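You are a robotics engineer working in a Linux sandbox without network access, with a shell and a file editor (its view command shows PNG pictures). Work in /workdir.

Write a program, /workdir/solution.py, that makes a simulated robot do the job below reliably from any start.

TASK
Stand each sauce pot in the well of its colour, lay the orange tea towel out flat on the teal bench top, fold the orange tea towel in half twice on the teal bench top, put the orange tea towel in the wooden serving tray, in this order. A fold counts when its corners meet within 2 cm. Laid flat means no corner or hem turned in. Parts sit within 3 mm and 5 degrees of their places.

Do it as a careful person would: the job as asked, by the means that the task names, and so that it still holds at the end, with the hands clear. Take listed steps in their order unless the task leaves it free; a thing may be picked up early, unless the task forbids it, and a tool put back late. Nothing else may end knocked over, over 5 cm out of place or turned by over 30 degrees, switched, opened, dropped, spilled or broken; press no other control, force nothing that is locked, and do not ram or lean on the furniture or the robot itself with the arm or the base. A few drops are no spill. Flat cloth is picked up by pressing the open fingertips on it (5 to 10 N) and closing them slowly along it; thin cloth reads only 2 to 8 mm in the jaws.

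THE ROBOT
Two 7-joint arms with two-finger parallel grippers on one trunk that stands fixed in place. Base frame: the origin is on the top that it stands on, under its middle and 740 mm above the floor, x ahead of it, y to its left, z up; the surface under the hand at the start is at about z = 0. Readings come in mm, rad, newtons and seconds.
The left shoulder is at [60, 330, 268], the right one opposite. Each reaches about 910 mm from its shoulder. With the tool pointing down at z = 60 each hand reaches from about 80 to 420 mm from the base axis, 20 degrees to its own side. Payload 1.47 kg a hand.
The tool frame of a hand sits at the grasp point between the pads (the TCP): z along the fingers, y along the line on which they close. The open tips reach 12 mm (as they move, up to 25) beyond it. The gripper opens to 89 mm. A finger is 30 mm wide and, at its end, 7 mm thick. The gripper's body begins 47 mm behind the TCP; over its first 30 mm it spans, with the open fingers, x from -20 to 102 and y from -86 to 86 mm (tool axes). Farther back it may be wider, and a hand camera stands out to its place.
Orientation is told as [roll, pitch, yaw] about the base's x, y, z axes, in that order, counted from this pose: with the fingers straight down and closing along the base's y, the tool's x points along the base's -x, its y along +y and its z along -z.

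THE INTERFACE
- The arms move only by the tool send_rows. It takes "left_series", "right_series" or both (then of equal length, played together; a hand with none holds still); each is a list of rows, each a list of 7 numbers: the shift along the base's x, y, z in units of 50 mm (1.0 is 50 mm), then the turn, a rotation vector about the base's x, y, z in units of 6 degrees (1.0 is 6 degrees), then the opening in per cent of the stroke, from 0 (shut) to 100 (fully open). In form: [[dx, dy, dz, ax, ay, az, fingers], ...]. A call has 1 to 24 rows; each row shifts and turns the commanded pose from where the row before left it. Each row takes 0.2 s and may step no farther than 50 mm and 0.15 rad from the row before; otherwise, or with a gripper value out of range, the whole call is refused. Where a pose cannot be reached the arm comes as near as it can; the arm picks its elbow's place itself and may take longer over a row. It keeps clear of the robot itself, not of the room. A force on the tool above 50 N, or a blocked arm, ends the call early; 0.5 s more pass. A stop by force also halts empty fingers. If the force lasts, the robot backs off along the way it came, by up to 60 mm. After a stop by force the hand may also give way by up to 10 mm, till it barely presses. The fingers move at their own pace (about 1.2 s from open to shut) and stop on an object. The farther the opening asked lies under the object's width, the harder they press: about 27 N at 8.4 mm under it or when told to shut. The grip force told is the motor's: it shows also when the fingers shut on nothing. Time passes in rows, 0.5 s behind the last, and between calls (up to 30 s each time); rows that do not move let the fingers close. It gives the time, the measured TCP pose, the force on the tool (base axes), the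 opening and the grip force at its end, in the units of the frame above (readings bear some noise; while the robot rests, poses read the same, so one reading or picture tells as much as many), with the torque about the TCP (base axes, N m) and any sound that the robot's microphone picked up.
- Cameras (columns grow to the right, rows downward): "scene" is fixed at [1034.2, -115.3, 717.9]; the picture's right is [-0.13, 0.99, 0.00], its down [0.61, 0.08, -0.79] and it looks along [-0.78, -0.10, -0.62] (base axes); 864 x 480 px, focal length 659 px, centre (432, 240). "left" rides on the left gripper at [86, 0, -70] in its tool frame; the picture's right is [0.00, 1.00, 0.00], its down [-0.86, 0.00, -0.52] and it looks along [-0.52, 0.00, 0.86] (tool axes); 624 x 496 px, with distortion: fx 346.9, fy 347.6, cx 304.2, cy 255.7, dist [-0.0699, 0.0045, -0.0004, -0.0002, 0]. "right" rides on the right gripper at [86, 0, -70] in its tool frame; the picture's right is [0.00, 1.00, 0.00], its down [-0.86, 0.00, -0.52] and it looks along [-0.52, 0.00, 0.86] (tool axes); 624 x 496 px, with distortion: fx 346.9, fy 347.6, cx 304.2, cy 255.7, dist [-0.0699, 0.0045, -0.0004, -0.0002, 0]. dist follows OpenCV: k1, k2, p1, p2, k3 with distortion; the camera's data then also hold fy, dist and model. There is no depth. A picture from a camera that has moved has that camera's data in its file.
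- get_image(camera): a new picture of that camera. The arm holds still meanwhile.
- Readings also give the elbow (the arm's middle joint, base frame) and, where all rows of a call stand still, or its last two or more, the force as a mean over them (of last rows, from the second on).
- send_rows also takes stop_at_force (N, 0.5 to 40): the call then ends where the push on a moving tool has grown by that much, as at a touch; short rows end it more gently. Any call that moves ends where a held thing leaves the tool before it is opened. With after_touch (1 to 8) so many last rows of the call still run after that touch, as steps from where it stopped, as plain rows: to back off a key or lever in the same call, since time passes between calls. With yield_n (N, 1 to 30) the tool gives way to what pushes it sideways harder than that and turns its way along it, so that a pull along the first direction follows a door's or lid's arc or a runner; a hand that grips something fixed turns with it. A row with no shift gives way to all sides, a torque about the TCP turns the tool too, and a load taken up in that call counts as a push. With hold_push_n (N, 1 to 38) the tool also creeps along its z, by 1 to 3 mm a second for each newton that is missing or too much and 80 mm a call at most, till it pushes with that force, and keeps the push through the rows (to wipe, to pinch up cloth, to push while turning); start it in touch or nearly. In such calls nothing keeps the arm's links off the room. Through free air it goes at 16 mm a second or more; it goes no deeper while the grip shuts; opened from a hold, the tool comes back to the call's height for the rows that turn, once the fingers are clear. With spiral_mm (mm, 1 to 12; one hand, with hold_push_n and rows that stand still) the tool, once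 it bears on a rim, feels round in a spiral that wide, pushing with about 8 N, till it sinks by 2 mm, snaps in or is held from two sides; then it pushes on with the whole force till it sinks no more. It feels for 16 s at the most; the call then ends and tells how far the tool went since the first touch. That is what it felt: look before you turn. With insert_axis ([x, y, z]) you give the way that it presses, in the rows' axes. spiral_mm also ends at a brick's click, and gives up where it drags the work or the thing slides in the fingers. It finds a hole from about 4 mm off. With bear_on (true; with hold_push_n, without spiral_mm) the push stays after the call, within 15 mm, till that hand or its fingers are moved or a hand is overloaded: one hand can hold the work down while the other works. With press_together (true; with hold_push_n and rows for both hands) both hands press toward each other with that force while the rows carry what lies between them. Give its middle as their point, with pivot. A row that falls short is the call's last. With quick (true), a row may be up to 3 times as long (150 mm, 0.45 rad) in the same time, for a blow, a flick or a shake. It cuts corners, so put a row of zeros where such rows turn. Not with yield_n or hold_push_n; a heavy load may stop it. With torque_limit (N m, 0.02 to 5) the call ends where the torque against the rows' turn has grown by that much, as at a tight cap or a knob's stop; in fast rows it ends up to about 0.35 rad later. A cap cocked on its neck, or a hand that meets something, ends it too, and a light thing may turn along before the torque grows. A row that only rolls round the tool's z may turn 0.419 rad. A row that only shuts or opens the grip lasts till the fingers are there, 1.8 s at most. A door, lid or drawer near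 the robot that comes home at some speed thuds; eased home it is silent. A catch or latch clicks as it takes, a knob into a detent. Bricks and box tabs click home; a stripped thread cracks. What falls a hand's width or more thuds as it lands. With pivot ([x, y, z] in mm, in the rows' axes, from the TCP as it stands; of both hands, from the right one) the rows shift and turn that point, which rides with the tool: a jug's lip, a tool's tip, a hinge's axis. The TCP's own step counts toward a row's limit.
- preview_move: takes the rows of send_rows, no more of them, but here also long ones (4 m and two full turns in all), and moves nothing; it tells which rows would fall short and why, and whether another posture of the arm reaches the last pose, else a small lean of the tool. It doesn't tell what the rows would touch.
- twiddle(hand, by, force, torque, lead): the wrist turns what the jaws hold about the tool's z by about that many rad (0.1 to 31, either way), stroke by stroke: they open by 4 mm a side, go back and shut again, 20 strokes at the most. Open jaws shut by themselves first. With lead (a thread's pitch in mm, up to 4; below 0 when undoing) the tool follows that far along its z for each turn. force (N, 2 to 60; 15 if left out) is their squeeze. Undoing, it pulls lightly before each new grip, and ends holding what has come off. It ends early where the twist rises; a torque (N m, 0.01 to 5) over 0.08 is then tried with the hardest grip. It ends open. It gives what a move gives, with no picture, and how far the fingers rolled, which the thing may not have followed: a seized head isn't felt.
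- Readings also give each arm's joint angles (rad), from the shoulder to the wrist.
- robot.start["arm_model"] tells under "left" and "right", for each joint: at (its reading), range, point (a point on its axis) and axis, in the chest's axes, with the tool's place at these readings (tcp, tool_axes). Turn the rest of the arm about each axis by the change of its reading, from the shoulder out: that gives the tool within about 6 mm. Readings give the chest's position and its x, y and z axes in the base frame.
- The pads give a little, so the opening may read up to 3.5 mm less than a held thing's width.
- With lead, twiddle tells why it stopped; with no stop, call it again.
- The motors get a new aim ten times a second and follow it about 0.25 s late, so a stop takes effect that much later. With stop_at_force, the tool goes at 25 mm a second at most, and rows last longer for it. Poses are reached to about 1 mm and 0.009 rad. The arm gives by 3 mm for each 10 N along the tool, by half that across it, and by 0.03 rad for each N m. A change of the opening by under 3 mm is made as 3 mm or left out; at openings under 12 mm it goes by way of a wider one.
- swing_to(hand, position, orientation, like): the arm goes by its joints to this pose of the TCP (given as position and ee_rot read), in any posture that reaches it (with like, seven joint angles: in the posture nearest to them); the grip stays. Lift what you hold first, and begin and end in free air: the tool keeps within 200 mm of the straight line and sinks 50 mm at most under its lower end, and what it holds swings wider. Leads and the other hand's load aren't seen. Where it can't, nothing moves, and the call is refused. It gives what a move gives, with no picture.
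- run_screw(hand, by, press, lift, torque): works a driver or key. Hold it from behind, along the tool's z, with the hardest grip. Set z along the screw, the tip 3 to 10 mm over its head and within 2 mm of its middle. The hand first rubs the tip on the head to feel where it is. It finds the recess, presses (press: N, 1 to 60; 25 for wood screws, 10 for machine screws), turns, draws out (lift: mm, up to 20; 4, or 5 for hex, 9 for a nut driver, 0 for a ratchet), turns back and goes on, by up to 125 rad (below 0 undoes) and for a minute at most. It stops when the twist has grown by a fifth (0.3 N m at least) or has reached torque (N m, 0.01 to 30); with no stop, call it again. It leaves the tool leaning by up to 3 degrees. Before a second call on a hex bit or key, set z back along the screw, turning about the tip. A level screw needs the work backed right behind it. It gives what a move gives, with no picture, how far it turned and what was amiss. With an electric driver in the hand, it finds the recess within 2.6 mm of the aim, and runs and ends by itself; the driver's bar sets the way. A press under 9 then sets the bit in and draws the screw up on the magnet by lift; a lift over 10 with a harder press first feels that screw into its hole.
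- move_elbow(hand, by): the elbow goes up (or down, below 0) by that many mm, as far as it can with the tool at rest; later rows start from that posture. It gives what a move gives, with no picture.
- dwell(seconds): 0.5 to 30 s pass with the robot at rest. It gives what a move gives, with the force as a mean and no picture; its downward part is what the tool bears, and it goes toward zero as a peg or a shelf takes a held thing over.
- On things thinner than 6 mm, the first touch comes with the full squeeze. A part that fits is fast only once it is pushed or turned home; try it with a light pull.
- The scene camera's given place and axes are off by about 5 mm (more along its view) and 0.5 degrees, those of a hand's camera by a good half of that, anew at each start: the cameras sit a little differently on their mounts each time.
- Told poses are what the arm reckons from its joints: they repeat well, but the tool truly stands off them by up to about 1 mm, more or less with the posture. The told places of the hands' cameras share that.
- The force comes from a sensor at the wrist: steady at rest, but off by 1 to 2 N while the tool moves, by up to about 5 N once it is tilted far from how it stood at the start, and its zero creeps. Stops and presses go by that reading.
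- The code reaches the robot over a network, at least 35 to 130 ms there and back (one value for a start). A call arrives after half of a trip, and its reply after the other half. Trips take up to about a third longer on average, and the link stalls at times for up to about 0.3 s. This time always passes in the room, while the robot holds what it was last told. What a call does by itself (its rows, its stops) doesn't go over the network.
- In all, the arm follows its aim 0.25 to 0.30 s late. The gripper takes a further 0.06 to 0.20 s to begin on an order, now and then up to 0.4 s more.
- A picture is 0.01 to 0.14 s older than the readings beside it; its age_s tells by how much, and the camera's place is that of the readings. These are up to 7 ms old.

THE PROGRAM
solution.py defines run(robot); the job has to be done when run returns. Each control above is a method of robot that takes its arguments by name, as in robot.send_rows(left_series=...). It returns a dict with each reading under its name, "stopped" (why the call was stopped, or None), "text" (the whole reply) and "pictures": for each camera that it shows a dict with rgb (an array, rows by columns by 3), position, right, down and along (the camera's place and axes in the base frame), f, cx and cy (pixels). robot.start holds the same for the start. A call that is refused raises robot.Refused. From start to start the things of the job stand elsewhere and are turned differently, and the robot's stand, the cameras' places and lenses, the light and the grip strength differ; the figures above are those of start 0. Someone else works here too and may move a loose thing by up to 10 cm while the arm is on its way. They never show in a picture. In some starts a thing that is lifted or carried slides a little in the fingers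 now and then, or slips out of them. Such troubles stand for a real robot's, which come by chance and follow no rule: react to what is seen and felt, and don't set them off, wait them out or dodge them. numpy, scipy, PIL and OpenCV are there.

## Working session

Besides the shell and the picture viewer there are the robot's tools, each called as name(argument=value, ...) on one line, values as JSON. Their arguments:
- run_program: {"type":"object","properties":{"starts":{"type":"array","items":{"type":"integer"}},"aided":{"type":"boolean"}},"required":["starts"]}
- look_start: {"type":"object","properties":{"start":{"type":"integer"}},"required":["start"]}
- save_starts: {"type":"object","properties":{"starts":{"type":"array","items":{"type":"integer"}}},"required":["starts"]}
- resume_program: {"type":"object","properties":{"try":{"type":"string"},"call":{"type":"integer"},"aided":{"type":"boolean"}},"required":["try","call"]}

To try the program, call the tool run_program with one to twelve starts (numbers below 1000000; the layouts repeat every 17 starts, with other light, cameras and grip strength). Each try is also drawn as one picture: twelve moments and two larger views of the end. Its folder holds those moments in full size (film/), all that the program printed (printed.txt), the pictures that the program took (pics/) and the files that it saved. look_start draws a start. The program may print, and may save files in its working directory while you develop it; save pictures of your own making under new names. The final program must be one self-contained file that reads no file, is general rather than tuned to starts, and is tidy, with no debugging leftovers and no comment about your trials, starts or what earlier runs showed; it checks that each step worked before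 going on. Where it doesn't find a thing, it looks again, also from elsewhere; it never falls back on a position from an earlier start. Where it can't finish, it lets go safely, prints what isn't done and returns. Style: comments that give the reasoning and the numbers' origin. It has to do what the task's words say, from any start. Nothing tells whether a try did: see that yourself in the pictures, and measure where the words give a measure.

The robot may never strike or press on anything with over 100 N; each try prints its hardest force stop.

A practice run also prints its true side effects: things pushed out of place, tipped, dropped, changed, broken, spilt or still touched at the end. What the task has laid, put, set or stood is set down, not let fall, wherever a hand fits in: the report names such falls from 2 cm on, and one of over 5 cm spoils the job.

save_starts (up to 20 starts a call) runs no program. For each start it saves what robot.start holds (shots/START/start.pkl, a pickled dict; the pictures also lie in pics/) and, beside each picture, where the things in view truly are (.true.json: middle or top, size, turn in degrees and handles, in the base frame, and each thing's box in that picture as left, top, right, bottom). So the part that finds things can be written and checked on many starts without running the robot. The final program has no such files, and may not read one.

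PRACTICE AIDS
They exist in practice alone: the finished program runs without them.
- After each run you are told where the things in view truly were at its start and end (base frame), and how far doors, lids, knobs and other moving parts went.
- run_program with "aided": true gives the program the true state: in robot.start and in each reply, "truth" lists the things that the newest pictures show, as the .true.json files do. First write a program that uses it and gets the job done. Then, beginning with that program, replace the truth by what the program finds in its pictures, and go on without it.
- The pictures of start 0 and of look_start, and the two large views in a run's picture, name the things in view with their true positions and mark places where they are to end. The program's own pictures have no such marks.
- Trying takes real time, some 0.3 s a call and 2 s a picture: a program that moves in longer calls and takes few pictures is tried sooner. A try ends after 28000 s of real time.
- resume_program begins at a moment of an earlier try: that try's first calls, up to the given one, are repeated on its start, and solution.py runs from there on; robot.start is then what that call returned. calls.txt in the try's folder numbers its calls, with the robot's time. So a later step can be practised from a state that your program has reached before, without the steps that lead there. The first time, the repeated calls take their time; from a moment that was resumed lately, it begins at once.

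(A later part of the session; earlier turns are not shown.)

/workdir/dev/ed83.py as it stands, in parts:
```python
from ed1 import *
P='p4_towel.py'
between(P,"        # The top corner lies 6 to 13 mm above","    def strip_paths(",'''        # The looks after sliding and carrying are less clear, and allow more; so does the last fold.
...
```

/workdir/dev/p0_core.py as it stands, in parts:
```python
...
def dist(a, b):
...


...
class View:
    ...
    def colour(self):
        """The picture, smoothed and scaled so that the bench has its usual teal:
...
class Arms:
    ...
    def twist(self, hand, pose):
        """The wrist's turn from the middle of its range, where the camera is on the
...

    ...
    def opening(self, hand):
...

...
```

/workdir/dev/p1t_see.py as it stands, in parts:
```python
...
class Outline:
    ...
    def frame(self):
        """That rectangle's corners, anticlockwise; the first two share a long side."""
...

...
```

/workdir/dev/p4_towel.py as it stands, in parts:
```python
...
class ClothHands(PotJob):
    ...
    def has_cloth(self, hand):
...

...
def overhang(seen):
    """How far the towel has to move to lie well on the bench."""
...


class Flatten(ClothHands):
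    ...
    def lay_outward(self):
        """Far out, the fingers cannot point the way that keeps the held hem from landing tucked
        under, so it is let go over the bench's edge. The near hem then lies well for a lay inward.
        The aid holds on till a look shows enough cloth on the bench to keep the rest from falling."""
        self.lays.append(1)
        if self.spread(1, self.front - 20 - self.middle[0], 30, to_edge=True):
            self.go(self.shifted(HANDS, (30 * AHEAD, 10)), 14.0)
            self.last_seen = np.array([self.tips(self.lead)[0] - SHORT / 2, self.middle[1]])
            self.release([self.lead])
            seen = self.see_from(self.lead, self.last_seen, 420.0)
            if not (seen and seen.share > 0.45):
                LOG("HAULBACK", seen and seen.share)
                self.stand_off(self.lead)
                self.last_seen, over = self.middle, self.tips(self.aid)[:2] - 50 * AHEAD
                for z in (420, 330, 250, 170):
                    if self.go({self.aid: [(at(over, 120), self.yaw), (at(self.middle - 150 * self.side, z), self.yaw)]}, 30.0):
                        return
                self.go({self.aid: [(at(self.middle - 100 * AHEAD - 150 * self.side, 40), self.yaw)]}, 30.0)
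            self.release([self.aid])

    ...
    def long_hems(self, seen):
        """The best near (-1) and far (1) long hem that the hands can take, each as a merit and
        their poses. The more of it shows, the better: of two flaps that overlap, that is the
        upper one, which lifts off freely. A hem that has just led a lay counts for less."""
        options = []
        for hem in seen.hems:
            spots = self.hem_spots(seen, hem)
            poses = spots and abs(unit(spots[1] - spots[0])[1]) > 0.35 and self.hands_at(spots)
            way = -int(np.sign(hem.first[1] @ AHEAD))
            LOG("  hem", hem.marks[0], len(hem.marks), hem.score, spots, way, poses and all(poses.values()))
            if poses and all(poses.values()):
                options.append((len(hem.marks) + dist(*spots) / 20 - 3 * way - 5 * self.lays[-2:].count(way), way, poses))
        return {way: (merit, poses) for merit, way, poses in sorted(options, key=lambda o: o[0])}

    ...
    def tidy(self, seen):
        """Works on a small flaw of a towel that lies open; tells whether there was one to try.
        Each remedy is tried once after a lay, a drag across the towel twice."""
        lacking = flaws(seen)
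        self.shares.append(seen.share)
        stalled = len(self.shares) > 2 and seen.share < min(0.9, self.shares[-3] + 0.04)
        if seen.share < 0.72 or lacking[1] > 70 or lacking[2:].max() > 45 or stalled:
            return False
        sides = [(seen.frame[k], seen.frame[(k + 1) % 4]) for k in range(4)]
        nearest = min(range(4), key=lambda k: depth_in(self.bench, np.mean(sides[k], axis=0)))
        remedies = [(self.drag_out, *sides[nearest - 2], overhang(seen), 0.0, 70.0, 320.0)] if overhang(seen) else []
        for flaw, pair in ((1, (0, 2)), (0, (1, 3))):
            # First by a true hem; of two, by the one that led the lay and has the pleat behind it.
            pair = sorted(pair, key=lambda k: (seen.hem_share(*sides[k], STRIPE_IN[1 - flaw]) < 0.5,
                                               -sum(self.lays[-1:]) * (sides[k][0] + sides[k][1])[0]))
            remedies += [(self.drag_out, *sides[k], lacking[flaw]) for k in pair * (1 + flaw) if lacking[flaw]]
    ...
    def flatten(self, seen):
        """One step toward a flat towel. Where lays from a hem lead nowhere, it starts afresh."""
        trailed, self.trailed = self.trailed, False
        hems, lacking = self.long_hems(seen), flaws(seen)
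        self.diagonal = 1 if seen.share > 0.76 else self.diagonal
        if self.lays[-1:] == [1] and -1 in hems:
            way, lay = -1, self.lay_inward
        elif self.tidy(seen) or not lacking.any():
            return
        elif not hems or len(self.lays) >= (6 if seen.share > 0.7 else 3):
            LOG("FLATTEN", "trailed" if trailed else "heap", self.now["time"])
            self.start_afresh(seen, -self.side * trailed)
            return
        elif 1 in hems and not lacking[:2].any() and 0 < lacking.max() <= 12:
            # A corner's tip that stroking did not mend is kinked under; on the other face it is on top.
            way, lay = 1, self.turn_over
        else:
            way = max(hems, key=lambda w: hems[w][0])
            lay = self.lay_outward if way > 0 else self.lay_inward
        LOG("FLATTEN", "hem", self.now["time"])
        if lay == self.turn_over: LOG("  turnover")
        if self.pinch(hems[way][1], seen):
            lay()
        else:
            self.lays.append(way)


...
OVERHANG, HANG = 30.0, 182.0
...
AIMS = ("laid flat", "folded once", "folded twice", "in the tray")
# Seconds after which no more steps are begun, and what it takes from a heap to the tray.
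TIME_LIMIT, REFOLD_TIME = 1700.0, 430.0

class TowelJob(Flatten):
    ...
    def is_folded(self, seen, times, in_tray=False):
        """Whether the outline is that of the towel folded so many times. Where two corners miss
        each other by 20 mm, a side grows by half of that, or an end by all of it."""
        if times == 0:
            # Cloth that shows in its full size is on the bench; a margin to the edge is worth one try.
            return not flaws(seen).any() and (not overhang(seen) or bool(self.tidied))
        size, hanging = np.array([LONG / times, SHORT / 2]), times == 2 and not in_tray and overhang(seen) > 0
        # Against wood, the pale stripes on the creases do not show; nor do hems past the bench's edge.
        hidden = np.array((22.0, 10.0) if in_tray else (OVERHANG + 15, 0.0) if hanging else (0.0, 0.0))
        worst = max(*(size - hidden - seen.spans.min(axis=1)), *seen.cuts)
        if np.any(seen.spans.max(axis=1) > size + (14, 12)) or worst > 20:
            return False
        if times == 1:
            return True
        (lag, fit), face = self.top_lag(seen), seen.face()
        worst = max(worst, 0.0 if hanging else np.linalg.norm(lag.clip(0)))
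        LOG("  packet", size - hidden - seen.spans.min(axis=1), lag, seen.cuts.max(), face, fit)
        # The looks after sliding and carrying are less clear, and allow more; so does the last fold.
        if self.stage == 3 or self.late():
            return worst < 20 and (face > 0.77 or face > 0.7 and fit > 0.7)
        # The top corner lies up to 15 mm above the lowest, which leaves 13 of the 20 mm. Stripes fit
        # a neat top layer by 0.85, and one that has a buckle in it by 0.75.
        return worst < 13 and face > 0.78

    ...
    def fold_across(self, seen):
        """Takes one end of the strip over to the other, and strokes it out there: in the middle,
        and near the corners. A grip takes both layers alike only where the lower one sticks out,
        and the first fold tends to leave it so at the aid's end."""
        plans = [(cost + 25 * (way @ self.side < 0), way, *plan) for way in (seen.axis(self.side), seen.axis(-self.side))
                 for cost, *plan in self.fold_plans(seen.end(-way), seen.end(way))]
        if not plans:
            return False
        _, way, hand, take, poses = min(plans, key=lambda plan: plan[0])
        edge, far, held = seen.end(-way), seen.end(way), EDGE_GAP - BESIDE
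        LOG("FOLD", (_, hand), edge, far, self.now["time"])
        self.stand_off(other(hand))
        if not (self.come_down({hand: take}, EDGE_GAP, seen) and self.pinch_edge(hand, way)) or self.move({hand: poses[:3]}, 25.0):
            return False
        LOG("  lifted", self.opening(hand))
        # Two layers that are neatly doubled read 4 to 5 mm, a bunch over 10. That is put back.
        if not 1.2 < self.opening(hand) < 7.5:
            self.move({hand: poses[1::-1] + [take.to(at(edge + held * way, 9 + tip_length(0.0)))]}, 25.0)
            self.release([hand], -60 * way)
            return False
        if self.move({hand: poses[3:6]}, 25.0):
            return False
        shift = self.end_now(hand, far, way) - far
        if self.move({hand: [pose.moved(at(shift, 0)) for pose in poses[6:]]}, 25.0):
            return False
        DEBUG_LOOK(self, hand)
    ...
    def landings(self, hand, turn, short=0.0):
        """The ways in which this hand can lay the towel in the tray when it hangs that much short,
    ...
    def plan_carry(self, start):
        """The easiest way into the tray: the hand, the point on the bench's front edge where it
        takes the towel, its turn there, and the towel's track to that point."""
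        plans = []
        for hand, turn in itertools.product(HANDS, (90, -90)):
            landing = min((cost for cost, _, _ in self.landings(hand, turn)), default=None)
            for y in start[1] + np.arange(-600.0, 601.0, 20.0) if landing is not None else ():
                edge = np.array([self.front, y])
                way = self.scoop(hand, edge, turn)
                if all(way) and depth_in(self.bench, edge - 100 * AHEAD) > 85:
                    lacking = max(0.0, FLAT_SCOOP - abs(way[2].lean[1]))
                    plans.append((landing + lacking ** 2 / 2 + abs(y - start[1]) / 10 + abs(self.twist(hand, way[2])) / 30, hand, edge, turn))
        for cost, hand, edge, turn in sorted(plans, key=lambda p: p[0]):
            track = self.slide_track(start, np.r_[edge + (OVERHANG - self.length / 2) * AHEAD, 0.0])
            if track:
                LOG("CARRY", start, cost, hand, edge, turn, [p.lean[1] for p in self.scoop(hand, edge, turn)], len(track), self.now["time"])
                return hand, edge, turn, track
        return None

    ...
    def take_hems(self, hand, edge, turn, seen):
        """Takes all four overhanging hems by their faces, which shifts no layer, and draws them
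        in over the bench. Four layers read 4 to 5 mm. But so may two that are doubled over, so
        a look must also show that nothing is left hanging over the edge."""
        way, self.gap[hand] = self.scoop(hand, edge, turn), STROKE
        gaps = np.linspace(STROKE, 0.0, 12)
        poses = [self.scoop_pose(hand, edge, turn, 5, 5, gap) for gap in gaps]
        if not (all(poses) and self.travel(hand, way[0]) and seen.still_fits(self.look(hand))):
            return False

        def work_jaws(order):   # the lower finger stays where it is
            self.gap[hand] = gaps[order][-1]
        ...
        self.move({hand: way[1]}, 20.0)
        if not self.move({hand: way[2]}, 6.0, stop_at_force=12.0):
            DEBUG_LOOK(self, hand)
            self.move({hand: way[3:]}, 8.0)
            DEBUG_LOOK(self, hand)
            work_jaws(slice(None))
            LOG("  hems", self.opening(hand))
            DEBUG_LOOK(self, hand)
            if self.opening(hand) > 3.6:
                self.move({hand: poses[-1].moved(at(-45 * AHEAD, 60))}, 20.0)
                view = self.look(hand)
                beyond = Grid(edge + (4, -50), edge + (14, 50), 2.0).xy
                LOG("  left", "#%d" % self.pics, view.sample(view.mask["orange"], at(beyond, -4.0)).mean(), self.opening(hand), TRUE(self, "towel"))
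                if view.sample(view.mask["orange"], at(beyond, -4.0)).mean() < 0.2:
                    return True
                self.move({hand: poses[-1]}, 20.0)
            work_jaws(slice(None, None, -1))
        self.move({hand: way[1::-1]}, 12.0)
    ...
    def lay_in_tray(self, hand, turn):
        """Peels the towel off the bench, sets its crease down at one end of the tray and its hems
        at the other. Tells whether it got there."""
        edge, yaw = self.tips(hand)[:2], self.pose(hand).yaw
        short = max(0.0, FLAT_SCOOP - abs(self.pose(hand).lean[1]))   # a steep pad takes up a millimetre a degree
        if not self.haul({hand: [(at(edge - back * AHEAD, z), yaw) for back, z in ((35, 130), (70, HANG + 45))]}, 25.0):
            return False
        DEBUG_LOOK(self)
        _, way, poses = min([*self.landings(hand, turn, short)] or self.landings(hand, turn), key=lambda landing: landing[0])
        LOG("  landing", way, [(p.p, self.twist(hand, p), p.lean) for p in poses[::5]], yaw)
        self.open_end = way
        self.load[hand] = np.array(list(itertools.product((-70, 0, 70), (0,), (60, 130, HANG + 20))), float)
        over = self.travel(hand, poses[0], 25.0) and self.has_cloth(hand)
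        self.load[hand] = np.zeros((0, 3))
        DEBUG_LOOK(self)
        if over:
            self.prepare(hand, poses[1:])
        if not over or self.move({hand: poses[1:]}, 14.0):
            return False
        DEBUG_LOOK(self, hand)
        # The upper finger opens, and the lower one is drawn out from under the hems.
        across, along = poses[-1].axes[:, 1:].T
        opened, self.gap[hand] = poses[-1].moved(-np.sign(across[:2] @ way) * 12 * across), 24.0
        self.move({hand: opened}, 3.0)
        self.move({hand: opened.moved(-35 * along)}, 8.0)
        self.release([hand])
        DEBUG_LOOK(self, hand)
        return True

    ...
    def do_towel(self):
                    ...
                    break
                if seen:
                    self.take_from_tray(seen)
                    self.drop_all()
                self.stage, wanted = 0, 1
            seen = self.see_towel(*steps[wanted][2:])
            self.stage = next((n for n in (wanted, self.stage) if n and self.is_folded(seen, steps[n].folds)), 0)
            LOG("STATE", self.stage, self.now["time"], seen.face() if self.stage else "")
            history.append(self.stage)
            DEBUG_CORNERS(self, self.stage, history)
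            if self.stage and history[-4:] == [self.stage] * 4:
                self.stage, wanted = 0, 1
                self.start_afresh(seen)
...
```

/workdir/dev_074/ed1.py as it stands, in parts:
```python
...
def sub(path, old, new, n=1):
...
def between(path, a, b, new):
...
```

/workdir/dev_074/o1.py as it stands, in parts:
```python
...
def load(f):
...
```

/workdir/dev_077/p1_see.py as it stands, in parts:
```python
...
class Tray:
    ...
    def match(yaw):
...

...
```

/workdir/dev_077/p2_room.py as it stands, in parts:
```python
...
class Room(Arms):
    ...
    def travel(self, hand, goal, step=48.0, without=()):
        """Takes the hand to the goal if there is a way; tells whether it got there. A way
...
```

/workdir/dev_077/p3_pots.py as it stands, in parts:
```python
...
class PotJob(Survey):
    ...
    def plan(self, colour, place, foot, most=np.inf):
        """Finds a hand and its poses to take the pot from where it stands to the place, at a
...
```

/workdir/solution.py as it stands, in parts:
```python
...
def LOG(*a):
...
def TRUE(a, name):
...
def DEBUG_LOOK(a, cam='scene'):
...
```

```bash
cd /workdir/dev; cp p4_towel.py p4_towel_082.py; cat > ed84.py <<'EOF'
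from ed1 import *
P='p4_towel.py'
sub(P,"The near hem then lies well for a lay inward.\n","The near hem lies well, to drag it back in by.\n")
sub(P,'''        if seen.share < 0.72 or lacking[1] > 70 or lacking[2:].max() > 45 or stalled:
''','''        unseen = 20.0 * (overhang(seen) > 0)   # allowed on top, where a hem hangs over the bench's edge
        if seen.share < 0.72 - unseen / 400 or lacking[1] > 70 + unseen or lacking[2:].max() > 45 or stalled:
''')
sub(P,'''        if self.lays[-1:] == [1] and -1 in hems:
            way, lay = -1, self.lay_inward
        elif self.tidy(seen) or not lacking.any():
            return
''','''        if self.tidy(seen) or not lacking.any():
            return
        if self.lays[-1:] == [1] and -1 in hems and overhang(seen):
            way, lay = -1, self.lay_inward
''')
sub(P,'''        upper one, which lifts off freely. A hem that has just led a lay counts for less."""
        options = []
''','''        upper one, which lifts off freely. A hem that has just led a lay counts for less. Only a
        towel that is mostly open is better laid outward, since another might slide off the bench."""
        options, outward = [], 2 if seen.share > 0.7 else -3
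''')
sub(P,"dist(*spots) / 20 - 3 * way - 5","dist(*spots) / 20 + outward * way - 5")
sub(P,'''        # Two layers that are neatly doubled read 4 to 5 mm, a bunch over 10. That is put back.
        if not 1.2 < self.opening(hand) < 7.5:
''','''        # Two layers that are neatly doubled read 4 to 7 mm; less if one has slipped, and a bunch
        # over 10. That is put back.
        if not 3.8 < self.opening(hand) < 7.5:
''')
sub(P,"            if self.opening(hand) > 3.6:\n","            if 3.6 < self.opening(hand) < 9.0:\n")
sub(P,'''        in over the bench. Four layers read 4 to 5 mm. But so may two that are doubled over, so
        a look must also show that nothing is left hanging over the edge."""''','''        in over the bench. Four layers read 4 to 5 mm, crumpled ones twice that. But two that are
        doubled over read alike, so a look must also show that nothing is left hanging over the edge."""''')
between(P,"        _, way, poses = min([*self.landings","        DEBUG_LOOK(self)\n        if over:",'''        over = False
        self.load[hand] = np.array(list(itertools.product((-70, 0, 70), (0,), (60, 130, HANG + 20))), float)
        for _, way, poses in sorted([*self.landings(hand, turn, short)] or self.landings(hand, turn), key=lambda landing: landing[0]):
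            LOG("  landing", way, [(p.p, self.twist(hand, p), p.lean) for p in poses[::5]], yaw)
            if self.travel(hand, poses[0], 25.0):
                over, self.open_end = self.has_cloth(hand), way
                break
        self.load[hand] = np.zeros((0, 3))
''')
sub(P,"        worst = max(worst, 0.0 if hanging else np.linalg.norm(lag.clip(0)))\n","""        # A lag across the towel reads too large, as the lower layers' edges bulge.
        worst = max(worst, 0.0 if hanging else np.linalg.norm(lag.clip(0) * (1.0, 0.6)))
""")
sub(P,'''        # The top corner lies up to 15 mm above the lowest, which leaves 13 of the 20 mm. Stripes fit
        # a neat top layer by 0.85, and one that has a buckle in it by 0.75.
        return worst < 13 and face > 0.78''','''        # The top corner lies some 10 mm above the lowest, and carrying sets it back by 5 more: that
        # leaves 12 of the 20 mm. Stripes fit a neat top layer by 0.85, one with a buckle by 0.75.
        return worst < 12 and face > 0.78''')
sub(P,"TIME_LIMIT, REFOLD_TIME = 1700.0, 430.0","TIME_LIMIT, REFOLD_TIME = 1800.0, 400.0")
sub(P,'''            history.append(self.stage)
''','''            if [self.stage] != history[-1:]:
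                print("%.0f s: the towel is %s." % (self.now["time"], (("not yet flat",) + AIMS)[self.stage]))
            history.append(self.stage)
''')
sub(P,'''        _, way, hand, take, poses = min(plans, key=lambda plan: plan[0])''','''        _, way, hand, take, poses = min(plans, key=lambda plan: plan[0])''')
sub(P,"        for cost, hand, edge, turn in sorted(plans, key=lambda p: p[0]):","        for _, hand, edge, turn in sorted(plans, key=lambda p: p[0]):")
sub(P,'LOG("CARRY", start, cost,','LOG("CARRY", start, _,')
EOF
python3 ed84.py; cat > head.txt <<'EOF'
"""Stands four sauce pots in their wells, lays a tea towel flat, folds it twice and puts it
in the serving tray. Lengths are in mm and angles in degrees, in the robot's base frame.

All places come from pictures. Each pot is taken from above, measured in the hand and lowered
into the well of its colour. The towel is opened by lifting it at corners and hems, and its
last flaws are dragged or stroked out. It is folded lengthwise with both hands and across
with one, slid to the bench's edge, taken there by all four hems and laid in the tray. After
each step a picture tells whether it worked; if not, the step or the whole folding is redone.
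"""

EOF
cat > final.py <<'EOF'
import re,ast,collections
src=open('/workdir/dev/head.txt').read()+''.join(open('/workdir/dev/'+f).read() for f in 'p0_core.py p1_see.py p1t_see.py p2_room.py p3_pots.py p4_towel.py'.split())
drop=re.compile(r'\s*(LOG\(|DEBUG_[A-Z]+\(|trace = \[\]|trace\.append|if lay == self\.turn_over: LOG)')
out=''.join(l for l in src.splitlines(True) if not drop.match(l))
tree=ast.parse(out); open('/workdir/solution.py','w').write(out)
assert not re.search(r'LOG|DEBUG|TRUE|_tb|truth',out)
# unused locals and functions, undefined names
import builtins,symtable
for f in ast.walk(tree):
    if isinstance(f,ast.FunctionDef):
        st=collections.Counter(n.id for n in ast.walk(f) if isinstance(n,ast.Name) and isinstance(n.ctx,ast.Store))
        ld={n.id for n in ast.walk(f) if isinstance(n,ast.Name) and isinstance(n.ctx,ast.Load)}
        u=[k for k in list(st)+[a.arg for a in f.args.args] if k not in ld and k not in('_','self','cls')]
        if u: print('unused in',f.name,u)
        if len(re.findall(r'\b%s\b'%f.name,out))<2 and f.name not in('run','__init__'): print('unused def',f.name)
T=symtable.symtable(out,'s','exec'); G={s.get_name() for s in T.get_symbols() if s.is_assigned() or s.is_imported() or s.is_namespace()}
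def walk(t):
    for s in t.get_symbols():
        if s.is_global() and s.is_referenced() and s.get_name() not in G and not hasattr(builtins,s.get_name()): print('UNDEFINED',t.get_name(),s.get_name())
    for c in t.get_children(): walk(c)
walk(T)
for g in G:
    if len(re.findall(r'\b%s\b'%g,out))<2 and g!='run': print('unused global',g)
for a in set(re.findall(r'self\.(\w+)',out)):
    if len(re.findall(r'\.%s\b'%a,out))<2 and not re.search(r'def %s\b'%a,out): print('attr once',a)
print(len(out.splitlines()),'lines; longest',max(map(len,out.splitlines())))
EOF
python3 final.py; cd ..; cat dev/p3_pots.py | grep -v "^\s*LOG" | sed -n 1,545p
```

```text
2841 lines; longest 144


# --------------------------------------------------------------- the survey

SURE = 0.8   # pots score 0.85 or more, other patches 0.72 or less


class Survey(Room):
    """Finds the bench and the things on it, and how the hands' cameras are mounted."""

    def __init__(self, robot):
        super().__init__(robot)
        self.well_colours = None
        self.doubted = set()   # the colours of pots that may have toppled

    @property
    def wells(self):
        return dict(zip(self.well_colours, self.tray.wells))

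    def stands(self, colour):
        return colour in self.pots and dist(self.pots[colour][0], self.wells[colour]) < 5

    def set_tray(self, tray):
        """The pots that stand in their wells go where the tray goes."""
        standing = [c for c in COLOURS if self.well_colours and self.stands(c)]
        self.tray = tray
        self.pots.update({c: (self.wells[c], FLOOR_Z) for c in standing})

    def overviews(self, back=False):
        """Pictures of the whole bench from 500 mm up, each hand sweeping its half;
        with `back`, from other places, which show what lies behind the arms' feet."""
        stations = ([(400, 50, 175, 14), (400, 330, 180, 14), (410, 400, 180, -12), (330, 570, 195, 14)] if not back else
                    [(260, 70, 150, 0), (470, 200, 180, -10), (140, 640, 235, 0)])
        views = []
        self.gap = dict.fromkeys(HANDS, STROKE)
        for pair in zip(stations, stations[::-1]):
            goals = {h: Pose((x, side * y, 430), side * yaw, (lean, 0))
                     for h, side, (x, y, yaw, lean) in zip(HANDS, (1, -1), pair)}
            ways = {h: self.route(h, self.pose(h), goals[h]) for h in HANDS}
            for hand in HANDS:
                self.prepare(hand, ways[hand])
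            self.move(ways)
            views += [self.look(h) for h in HANDS]
        return views

    def survey(self):
        """Looks for everything afresh; where something is missing, from other places too."""
        if self.bench is None:
            # The arms may start with the wrist near its stop, so they first swing to a
            # plain posture, the one farther out first so that the other finds room.
            for hand in sorted(HANDS, key=lambda h: -self.pose(h).p[1] * self.shoulder[h][1]):
                self.swing(hand, Pose((400, self.shoulder[hand][1], 430), 180, (14, 0)))
        else:
            for hand in sorted(HANDS, key=lambda h: self.pose(h).p[1] * self.shoulder[h][1]):
                self.park(hand)
        views, tray = [], None
        for back in (False, True):
            views += self.overviews(back)
            bench = find_bench(views) if self.bench is None else self.bench
            tray = None if bench is None else find_tray(views, bench)
            if tray is None:
                continue
            # This search is good to 8 mm; a closer measure within that still holds.
            if self.tray is None or np.abs(tray.footprint - self.tray.footprint).max() > 12:
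                self.set_tray(tray)
            self.bench = bench
            self.heap = find_heap(views, bench, self.tray)
            self.note_pots(views)
            if self.heap and len(self.pots) == len(COLOURS):
                break
        if tray is None:
            raise GiveUp("the tray was not found")

    def bench_places(self, step):
        places = Grid(self.bench.min(axis=0), self.bench.max(axis=0), step).xy.reshape(-1, 2)
        return places[depth_in(self.bench, places) > 0]

    def note_pots(self, views):
        places = self.bench_places(4.0)
        in_tray = depth_in(self.tray.footprint, places) > 0
        for colour in COLOURS:
            if self.well_colours and self.stands(colour):
                continue
            self.pots.pop(colour, None)
            for region, foot in ((places[~in_tray], 0.0), (places[in_tray], FLOOR_Z)):
                found = [f for f in (find_pot(v, colour, region, foot) for v in views) if f[0] > SURE]
                if found and colour not in self.pots:
                    best = max(found, key=lambda f: f[0])[1]
                    self.pots[colour] = np.median([p for _, p in found if dist(p, best) < 20], axis=0), foot
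            if self.well_colours and colour not in self.pots:
                grid = Grid(self.bench.min(axis=0), self.bench.max(axis=0), 4.0)
                patch = ndimage.uniform_filter(grid.share(views, colour, POT_RADIUS) * self.only_pot(colour, grid.xy), 7)
                if patch.max() > 0.25:
                    self.note_pot(colour, grid.place(np.unravel_index(patch.argmax(), patch.shape)))
                    self.doubted.add(colour)

    def note_pot(self, colour, place):
        self.pots[colour] = place, FLOOR_Z * (depth_in(self.tray.footprint, place) > 0)

    def only_pot(self, colour, places):
        """Where this colour can only be its pot's: off its well, the other pots' labels and
        the robot's white feet."""
        posts = self.posts((colour, "towel"))
        posts = np.r_[posts[posts[:, 3] == 0, :3], [(*self.wells[colour], RIM_RADIUS + 2)]]
        aside = np.linalg.norm(places[..., None, :] - posts[:, :2], axis=-1) - posts[:, 2]
        return (aside.min(axis=-1) > 4) & (depth_in(self.bench, places) > 0)

    def shape_in(self, view, colour):
        return view and pot_shape(view, colour, *self.pots[colour], lambda places: self.only_pot(colour, places))

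    def inspect(self, colour):
        """Looks straight down on a pot till two looks agree, since it may still be rolling.
        Returns the direction of its lid if it lies, else None."""
        for hand in sorted(HANDS, key=lambda h: abs(dist(self.pots[colour][0], self.shoulder[h][:2]) - 330)):
            for _ in range(4):
                old = self.pots[colour][0]
                shape = self.shape_in(self.look_at(hand, at(old, POT_RADIUS), 220, leans=(-18, 0, -40, 20)), colour)
                if not shape:
                    break
                self.note_pot(colour, shape[0])
                if dist(shape[0], old) < 3:
                    return shape[1]
        return None

    def sightings(self, hand, target, find):
        """What `find` makes of up to three close pictures, the hand turned three ways."""
        sides = [(-80, -55, -110), (0, 25, -25), (80, 55, 110)]
        if self.twist(hand, self.pose(hand)) > 0:
            sides.reverse()
        views = (self.look_at(hand, target, 235, twists) for twists in sides)
        found = [(view, find(view)) for view in views if view is not None]
        return [(view, places) for view, places in found if places is not None]

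    def calibrate_on_wells(self, hand):
        """Finds this hand's camera mount, and with it the wells to half a millimetre."""
        def rims(view):
            places, scores = find_rims(view, self.tray)
            return places if scores.min() > 0.05 else None

        seen = self.sightings(hand, at(self.tray.wells.mean(axis=0), RIM_Z), rims)
        if len(seen) < 2:
            return False
        mount, x, misfit = fit_mount(seen, RIM_Z, lambda x: Tray(x[:2], x[2]).wells,
                                     np.r_[self.tray.middle, self.tray.yaw])
        if misfit > 1.5:
            return False
        self.mount[hand], self.tray = mount, Tray(x[:2], x[2])
        votes = sum(rim_votes(*sighting) for sighting in seen)
        self.well_colours = [COLOURS[k] for k in optimize.linear_sum_assignment(-votes)[1]]
        return True

    def calibrate_on_pot(self, hand, colour):
        old, foot = self.pots[colour]

        def lid(view):
            score, place = find_pot(view, colour, square(old, 20), foot)
            return place[None] if score > SURE else None

        seen = self.sightings(hand, at(old, foot + POT_HEIGHT), lid)
        if len(seen) < 2:
            return False
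        mount, place, misfit = fit_mount(seen, foot + POT_HEIGHT, lambda x: x[None], old)
        if misfit > 1.5:
            return False
        self.mount[hand], self.pots[colour] = mount, (place, foot)
        return True

    def calibrate(self):
        """The wells are the best marks; a hand that is too far from them uses a pot."""
        first = self.nearer_hand(self.tray.wells.mean(axis=0))
        for _ in range(3):
            if self.calibrate_on_wells(first):
                break
            self.survey()
        else:
            raise GiveUp("the wells were not found")
        hand = other(first)
        foot = self.shoulder[hand][:2]
        if dist(self.tray.wells.mean(axis=0), foot) > 620 or not self.calibrate_on_wells(hand):
            handy = sorted(self.pots, key=lambda c: abs(dist(self.pots[c][0], foot) - 380))
            any(self.calibrate_on_pot(hand, colour) for colour in handy[:2])


# ------------------------------------------------------------------ the pots

POT_GAP, RELEASE_GAP = 56.0, 45.0   # 10 mm a side to take a pot, 5 mm to let it go
GRASP_Z = 46.0                      # the pads' middle over the pot's foot: above the tray's wall
SLIDE = 24.0                        # how far a pot can slide down before it leaves the pads


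def pot_pose(place, foot, yaw, lean):
    """The hand round a pot; the pads' middle lies 10 mm beyond the TCP. The hand leans
    only about the line on which it closes, so the pads stay upright."""
    pose = Pose(np.zeros(3), yaw, (lean, 0))
    return pose.to(at(place, foot + GRASP_Z) - 10 * pose.axes[:, 2])


def lying_pose(place, foot, lid, turn, lean):
    """The hand round a lying pot, turned so far from its lid's direction: across it at the
    same spot as on a standing one, or over its ends. With the pads' middle 23 mm up,
    the tips' corners stay 3 mm off the bench."""
    pose = Pose(np.zeros(3), lid + turn, (lean, 0))
    along = 0.0 if turn % 180 else GRASP_Z - POT_HEIGHT / 2
    return pose.to(at(place + along * direction(lid), foot + 23) - 10 * pose.axes[:, 2])


def pot_points(lean, slid=0.0):
    """The foot of a held pot that has slid down so far, in the tool frame."""
    pose = pot_pose(np.zeros(2), slid, 0.0, lean)
    return (at(POT_RADIUS * direction(np.arange(0.0, 360.0, 45.0)), 0.0) - pose.p) @ pose.axes


class PotJob(Survey):
    """Stands the pots in their wells."""

    def __init__(self, robot):
        super().__init__(robot)
        self.failed = []    # (colour, hand, lean) with which a move went wrong
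        self.blocked = []   # (hand, pose) that the robot said it could not reach
        self.relayed = set()

    def strain(self, hand, colour, pose, gap):
        """The cost of having the hand round the pot in this pose; infinite if it cannot be."""
        above = self.approach(pose)
        if not (self.in_reach(hand, pose) and self.in_reach(hand, above)):
            return np.inf
        room = min(self.clearance(p, gap, (colour, "towel")) for p in (pose, pose.toward(above, 0.5), above))
        apart = dist(pose.p[:2], self.shoulder[other(hand)][:2])
        # The robot lets a hand near the other arm's foot or across the mast, and a wrist behind
        # its own foot, only in some postures.
        cramped = (max(0.0, 200 - apart) + max(0.0, 130 - pose.p[0]) * (pose.p[1] * self.shoulder[hand][1] < 0)
                   + max(0.0, 247 * pose.axes[0, 2] - pose.p[0]) / 2) / 12
        tried = sum(h == hand and dist(p.p, pose.p) < 30 and abs(wrap(p.yaw - pose.yaw)) < 25 and dist(p.lean, pose.lean) < 5
                    for h, p in self.blocked)
        cost = abs(self.twist(hand, pose)) / 60 + 25 / np.clip(room, 3, 25) + cramped + 15 * tried
        return cost if room > 3 and apart > 140 else np.inf

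    def holds(self, hand, colour, place, foot, lean, gap):
        """The best ways, with their costs, to have the hand round the pot standing at this place."""
        poses = [pot_pose(place, foot, self.bearing(hand, place) + 180 + twist, lean) for twist in range(-150, 151, 10)]
        options = sorted(((self.strain(hand, colour, pose, gap), pose) for pose in poses), key=lambda o: o[0])
        return [option for option in options[:8:3] if option[0] < np.inf]

    @staticmethod
    def approach(pose):
        return pose.moved(-75 * pose.axes[:, 2])

    def plan(self, colour, place, foot, most=np.inf):
        """Finds a hand and its poses to take the pot from where it stands to the place, at a
        cost of no more than `most`."""
        plans = []
        for hand, lean in itertools.product(HANDS, (0, 15, -15, 30, -30, 42, -42)):
            takes = self.holds(hand, colour, *self.pots[colour], lean, POT_GAP)
            sets = self.holds(hand, colour, place, foot, lean, RELEASE_GAP) if takes else []
            cost = abs(lean) / 8 + 10 * self.failed.count((colour, hand, lean))
            plans += [(cost + a + b + max(self.stretch(hand, p) for p in (take, put)) / 300, hand, take, put)
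                      for a, take in takes for b, put in sets]
        for cost, hand, take, put in sorted(plans, key=lambda p: p[0])[:40]:
            if (cost <= most and self.clear_route(hand, self.pose(hand), self.approach(take), POT_GAP, self.load[hand])
                    and self.clear_route(hand, take.moved(25 * UP), put.moved(30 * UP), 35,
                                         pot_points(take.lean[0]), (colour,))):
                return hand, take, put
        return None

    def free_spots(self, colour, hand):
        """Some spots for a pot, on its way to its well, where this hand has room all round."""
        start, well = self.pots[colour][0], self.wells[colour]
        spots = [p for p in self.bench_places(30.0)
                 if 270 < dist(p, self.shoulder[hand][:2]) < 540 and dist(p, start) > 60 and p[0] > 170
                 and depth_in(self.bench, p) > 70 and self.room_at(at(p, 10)[None], (colour,)) > 55]
        return sorted(spots, key=lambda p: dist(p, start) + 0.5 * dist(p, well))[:80:8]

    def relay_plan(self, colour):
        """Where no one grip serves both ends well, the pot first goes to a free spot from which
        the hand nearer the well can take it with any lean."""
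        for spot in self.free_spots(colour, self.nearer_hand(self.wells[colour])):
            plan = self.plan(colour, spot, 0.0)
            if plan:
                return plan
        return None

    def raising_plan(self, colour, lid):
        """A lying pot is taken with the fingers leaning toward its foot, and a quarter turn
        about the line on which they close stands it up. The camera allows 42 degrees of
        lean its way and the box on the hand's back 65. Where there is no room for such a
        grip, the pot is first laid on a free spot, its lid toward the shoulder."""
        raising = [(0, -50, 40), (180, 25, -65), (180, 34, -56)]
        shifting = [(turn, lean, None) for lean in (0, -15, 15, -30, 30) for turn in (0, 180, 90, 270)]
        hands = sorted(HANDS, key=lambda h: dist(self.pots[colour][0], self.shoulder[h][:2]))
        place, foot = self.pots[colour]
        # In the tray, it may also lie on the wells' rims.
        for z, (turn, lean, raised), hand in itertools.product([foot] + [RIM_Z] * int(foot > 0), raising + shifting, hands):
            take, gap = lying_pose(place, z, lid, turn, lean), 80.0 if turn % 180 else POT_GAP
            if (colour, hand, lean) in self.failed or self.strain(hand, colour, take, gap) > 12:
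                continue
            for spot in self.free_spots(colour, hand):
                if raised:
                    puts = self.holds(hand, colour, spot, 0.0, raised, RELEASE_GAP)
                else:
                    poses = [lying_pose(spot, 0.0, self.bearing(hand, spot) + 180 + k, turn, lean) for k in (0, 45, -45)]
                    puts = [(self.strain(hand, colour, pose, gap), pose) for pose in poses]
                for cost, put in puts:
                    if cost < 4 and self.clearance(put, gap) > 10:
                        return hand, take, put, gap
        raise GiveUp("no way was found to stand the %s pot up" % colour)

    def has_pot(self, hand):
        """Gripped across or by its ends; the pads give a little."""
        return self.gap[hand] == 0 and min(abs(self.opening(hand) + 1 - w) for w in (2 * POT_RADIUS, POT_HEIGHT)) < 4.5

    def fail(self, colour, hand, pose):
        self.failed.append((colour, hand, pose.lean[0]))
        self.doubted.add(colour)

    def hover(self, colour, hand, take, gap):
        """Takes the open hand to just before the pot. Returns a picture from there, since
        the pot may have been moved meanwhile, or None."""
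        self.park(other(hand))
        self.gap[hand] = gap
        if self.travel(hand, self.approach(take)):
            return self.look(hand)
        self.fail(colour, hand, take)
        self.park(hand)
        return None

    def grasp(self, colour, hand, take, **options):
        """Grips the pot from there and lifts it a little; tells whether the hand has it."""
        gap, way = self.gap[hand], [take.moved(-45 * take.axes[:, 2]), take]
        known = self.pots.pop(colour)
        self.prepare(hand, way + [take.moved(75 * UP)])
        if not self.reaches({hand: way}):
            self.pots[colour] = known
            self.blocked.append((hand, take))
            return False
        if not self.move({hand: way}, 25.0, **options):
            self.settle(hand, take)
            self.grip({hand: 0.0})
            if self.has_pot(hand):
                self.move({hand: take.moved((25 + SLIDE) * UP)}, 25.0)
                return True
        self.fail(colour, hand, take)
        self.let_go(hand, gap)
        return False

    def take_pot(self, colour, hand, take):
        """Returns the pose in which the standing pot was gripped, or None."""
        view = self.hover(colour, hand, take, POT_GAP)
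        if view is None:
            return None
        old, foot = self.pots[colour]
        # Before an arm's white foot, only the sides of the white pot stand out.
        for span, enough in ((130, SURE), (8, 0.25)):
            score, place = find_pot(view, colour, square(old, span), foot)
            if score > enough:
                break
        else:
            self.fail(colour, hand, take)
            del self.pots[colour]
            return None
        self.pots[colour] = place, foot
        take = pot_pose(place, foot, take.yaw, take.lean[0])
        if dist(place, old) > 15:
            self.doubted.add(colour)
        elif self.grasp(colour, hand, take):
            self.load[hand] = pot_points(take.lean[0], SLIDE)
            return take
        return None

    def raise_pot(self, colour, lid):
        hand, take, put, gap = self.raising_plan(colour, lid)
        view = self.hover(colour, hand, take, gap)
        shape = self.shape_in(view, colour)
        if view is None or shape and dist(shape[0], self.pots[colour][0]) > 8:
            return
        if self.grasp(colour, hand, take, stop_at_force=15.0):
            self.move({hand: take.moved(70 * UP)}, 25.0)
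            self.load[hand] = pot_points(put.lean[0]) if put.lean[0] != take.lean[0] else self.load[hand]
            if self.set_down(colour, hand, put, gap):
                self.failed.clear()
            else:
                self.give_back(colour, hand, take, gap)

    def let_go(self, hand, gap=RELEASE_GAP):
        self.grip({hand: gap})
        self.load[hand] = np.zeros((0, 3))
        back = self.approach(self.pose(hand))
        if self.move({hand: back}, 30.0) or self.off(hand, back) > 15:
            self.rise(hand)

    def carry(self, hand, goal):
        return self.travel(hand, goal, 35.0) and self.has_pot(hand)

    def lower(self, hand, goal):
        """Lowers the held pot till it bears; tells how far above the goal the hand is then.
        Brushing a well's wall stays under 10 N."""
        self.move({hand: goal.moved(-1.5 * UP)}, 5.0, stop_at_force=10.0)
        return self.pose(hand).p[2] - goal.p[2]

    def set_down(self, colour, hand, put, gap=RELEASE_GAP):
        """Sets the held pot on the bench or on the tray's floor and lets it go; tells
        whether it got there."""
        if not self.carry(hand, put.moved((10 + SLIDE) * UP)):
            return False
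        self.lower(hand, put)
        self.note_pot(colour, (put.p + 10 * put.axes[:, 2])[:2])
        self.let_go(hand, gap)
        return True

    def give_back(self, colour, hand, origin, gap=RELEASE_GAP):
        """After a carry that failed: the way was blocked, the tray has moved or the pot has
        slipped out. If the hand still has it, it goes back to where it was taken."""
        self.fail(colour, hand, origin)
        if not (self.has_pot(hand) and self.set_down(colour, hand, origin, gap)):
            self.put_aside(hand)
        self.survey()

    def put_aside(self, hand):
        """Empties the hand: a pot is lowered onto the nearest free spot till it bears."""
        here = self.pose(hand)
        if self.has_pot(hand):
            spots = [p for p in self.bench_places(30.0) if depth_in(self.bench, p) > 50 and self.room_at(at(p, 10)[None]) > 55]
            goals = [pot_pose(p, 10 + SLIDE, here.yaw, here.lean[0]) for p in sorted(spots, key=lambda p: dist(p, here.p[:2]))]
            any(self.carry(hand, goal) for goal in [g for g in goals if self.in_reach(hand, g)][:24:3])
            self.lower(hand, self.pose(hand).to(at(self.pose(hand).p, 30)))
        self.let_go(hand, min(STROKE, max(RELEASE_GAP, self.opening(hand) + 12)))

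    def sight_well(self, colour, hand, put):
        """Holds the pot so that the camera sees the well just past it, 12 degrees off the
        fingers' direction. Returns the well's place and how far the pot has slid, or None."""
        well = self.wells[colour]
        hovers = []
        for turn, depth, aside in itertools.product((0, 45, -45, 90, -90), (215.0, 240.0, 270.0), (0.21, 0.1)):
            hover = Pose(put.p, put.yaw + turn, put.lean)
            hover = hover.to(at(well, RIM_Z) - hover.axes @ (86 - aside * depth, 0, depth - 70))
            if hover.p[2] > 138 + SLIDE and self.in_reach(hand, hover):
                hovers.append(hover)
        for hover in hovers[:10:3]:
            if self.carry(hand, hover):
                break
            if not self.has_pot(hand):
                return None
        else:
            return (well, 0.0) if self.carry(hand, put.moved((70 + SLIDE) * UP)) else None
        view, pose = self.look(hand), self.pose(hand)
        rim, score = climb(lambda p: rim_score(view, p), well, 9.0)
        pads = pose.p + 10 * pose.axes[:, 2]
        drop = pot_drop(view, pads[:2], pads[2] - GRASP_Z)
        if score < 0.05 or COLOURS[rim_votes(view, rim[None]).argmax()] != colour:
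            return None
        self.set_tray(Tray(self.tray.middle + rim - well, self.tray.yaw))
        return rim, drop

    def insert(self, colour, hand, put):
        """Takes the held pot into its well; tells whether it stands there."""
        for _ in range(3):
            sighted = self.sight_well(colour, hand, put)
            if sighted is None:
                return False
            well, drop = sighted
            goal = pot_pose(well, FLOOR_Z, put.yaw, put.lean[0])
            over = goal.moved((24 + drop) * UP)
            way = [goal.moved((70 + SLIDE) * UP), over]
            self.prepare(hand, way + [goal, self.approach(goal)])
            if not self.reaches({hand: way + [goal]}) or self.move({hand: way}, 25.0):
                return False
            self.settle(hand, over)
            # The well is 18 mm deep, so a pot that bears within 8 mm of the floor is in it.
            # One that has slid down in the fingers bears sooner: there the wall is felt for.
            seated = self.lower(hand, goal) <= 8
            if not seated and self.has_pot(hand):
                self.send({hand: [[0.0] * 7] * 4}, hold_push_n=8.0, spiral_mm=5.0, insert_axis=[0, 0, -1])
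                high = self.pose(hand).p[2] - goal.p[2]
                seated = high <= 8 or high - drop <= 8 and "two sides" in self.now["text"]
            if seated and self.has_pot(hand):
                self.let_go(hand)
                self.pots[colour] = well, FLOOR_Z
                return True
            self.move({hand: self.pose(hand).to(at(self.pose(hand).p, goal.p[2] + 70 + SLIDE))}, 25.0)
        return False

    def move_pot(self, colour):
        """One step toward the well: upright, to a spot from where it can be reached, or into it."""
        lid = self.inspect(colour) if colour in self.doubted else None
        if lid is not None:
            self.raise_pot(colour, lid)
            return
        # An easy move costs 3 to 8. One that strains the arm is tried only after a relay.
        plan = self.plan(colour, self.wells[colour], FLOOR_Z, np.inf if colour in self.relayed else 10.0)
        relay = None if plan else self.relay_plan(colour)
        plan = None if relay else plan or self.plan(colour, self.wells[colour], FLOOR_Z)
        if not (plan or relay):
            raise GiveUp("no way was found to reach the %s pot" % colour)
        hand, take, put = plan or relay
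        origin = self.take_pot(colour, hand, take)
        if origin and not (self.insert if plan else self.set_down)(colour, hand, put):
            self.give_back(colour, hand, origin)
        elif origin:
            self.relayed.add(colour)

    def check_pots(self):
        """Whether the four lids show in a row at the wells' pitch, which also tells where the
        tray is now. If they do not, even after a survey, the strays are forgotten."""
        for again in (False, True):
            if again:
                self.survey()
            row_middle = self.tray.wells.mean(axis=0)
            view = self.look_at(self.nearer_hand(row_middle), at(row_middle, FLOOR_Z + POT_HEIGHT), 260 + 40 * again)
            found = {c: find_pot(view, c, square(well, 22), FLOOR_Z) for c, well in self.wells.items() if view}
            places = {c: place for c, (score, place) in found.items() if score > 0.5}
            if len(places) == len(COLOURS):
                tray = tray_from_rims(np.array(list(places.values())))
                if max(map(dist, tray.wells, places.values())) < 4:
                    self.set_tray(tray)
                    return True
        for colour, well in self.wells.items():
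            if colour not in places or dist(places[colour], well) > 10:
                del self.pots[colour]
        return False

    def stand_pots(self):
        for _ in range(30):   # eight moves at the most if all goes well
            if all(map(self.stands, COLOURS)) and self.check_pots():
                return
            if len(self.pots) < len(COLOURS):
                self.survey()
            todo = [c for c in self.pots if not self.stands(c)]
            if todo:
                # A pot that may have toppled is in the others' way. A well near an arm's foot
                # needs a leaning hand, so it is filled while its neighbours are empty.
                self.move_pot(min(todo, key=lambda c: (c not in self.doubted, min(dist(self.wells[c], s[:2]) for s in self.shoulder.values()))))
            elif len(self.pots) < len(COLOURS):
                break
        raise GiveUp("not in their wells: " + ", ".join(c for c in COLOURS if not self.stands(c)))
```

```bash
cd /workdir; ls; wc -l solution.py; python3 -m py_compile solution.py && echo ok; grep -n "TIME_LIMIT" solution.py; grep -niE "#.*(trial|start [0-9]|run [0-9]|earlier run|tried|practice)" solution.py | head -20
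```

```text
dev
dev_073
dev_074
dev_077
dev_bak1
old
pics
runs
shots
solution.py
start0
v
2841 solution.py
ok
2356:TIME_LIMIT, REFOLD_TIME = 1800.0, 400.0
2372:        return self.now["time"] > TIME_LIMIT - REFOLD_TIME
2780:        while self.now["time"] < TIME_LIMIT or wanted >= len(steps):
2839:        if job.now["time"] > TIME_LIMIT:
1633:        # An easy move costs 3 to 8. One that strains the arm is tried only after a relay.
```

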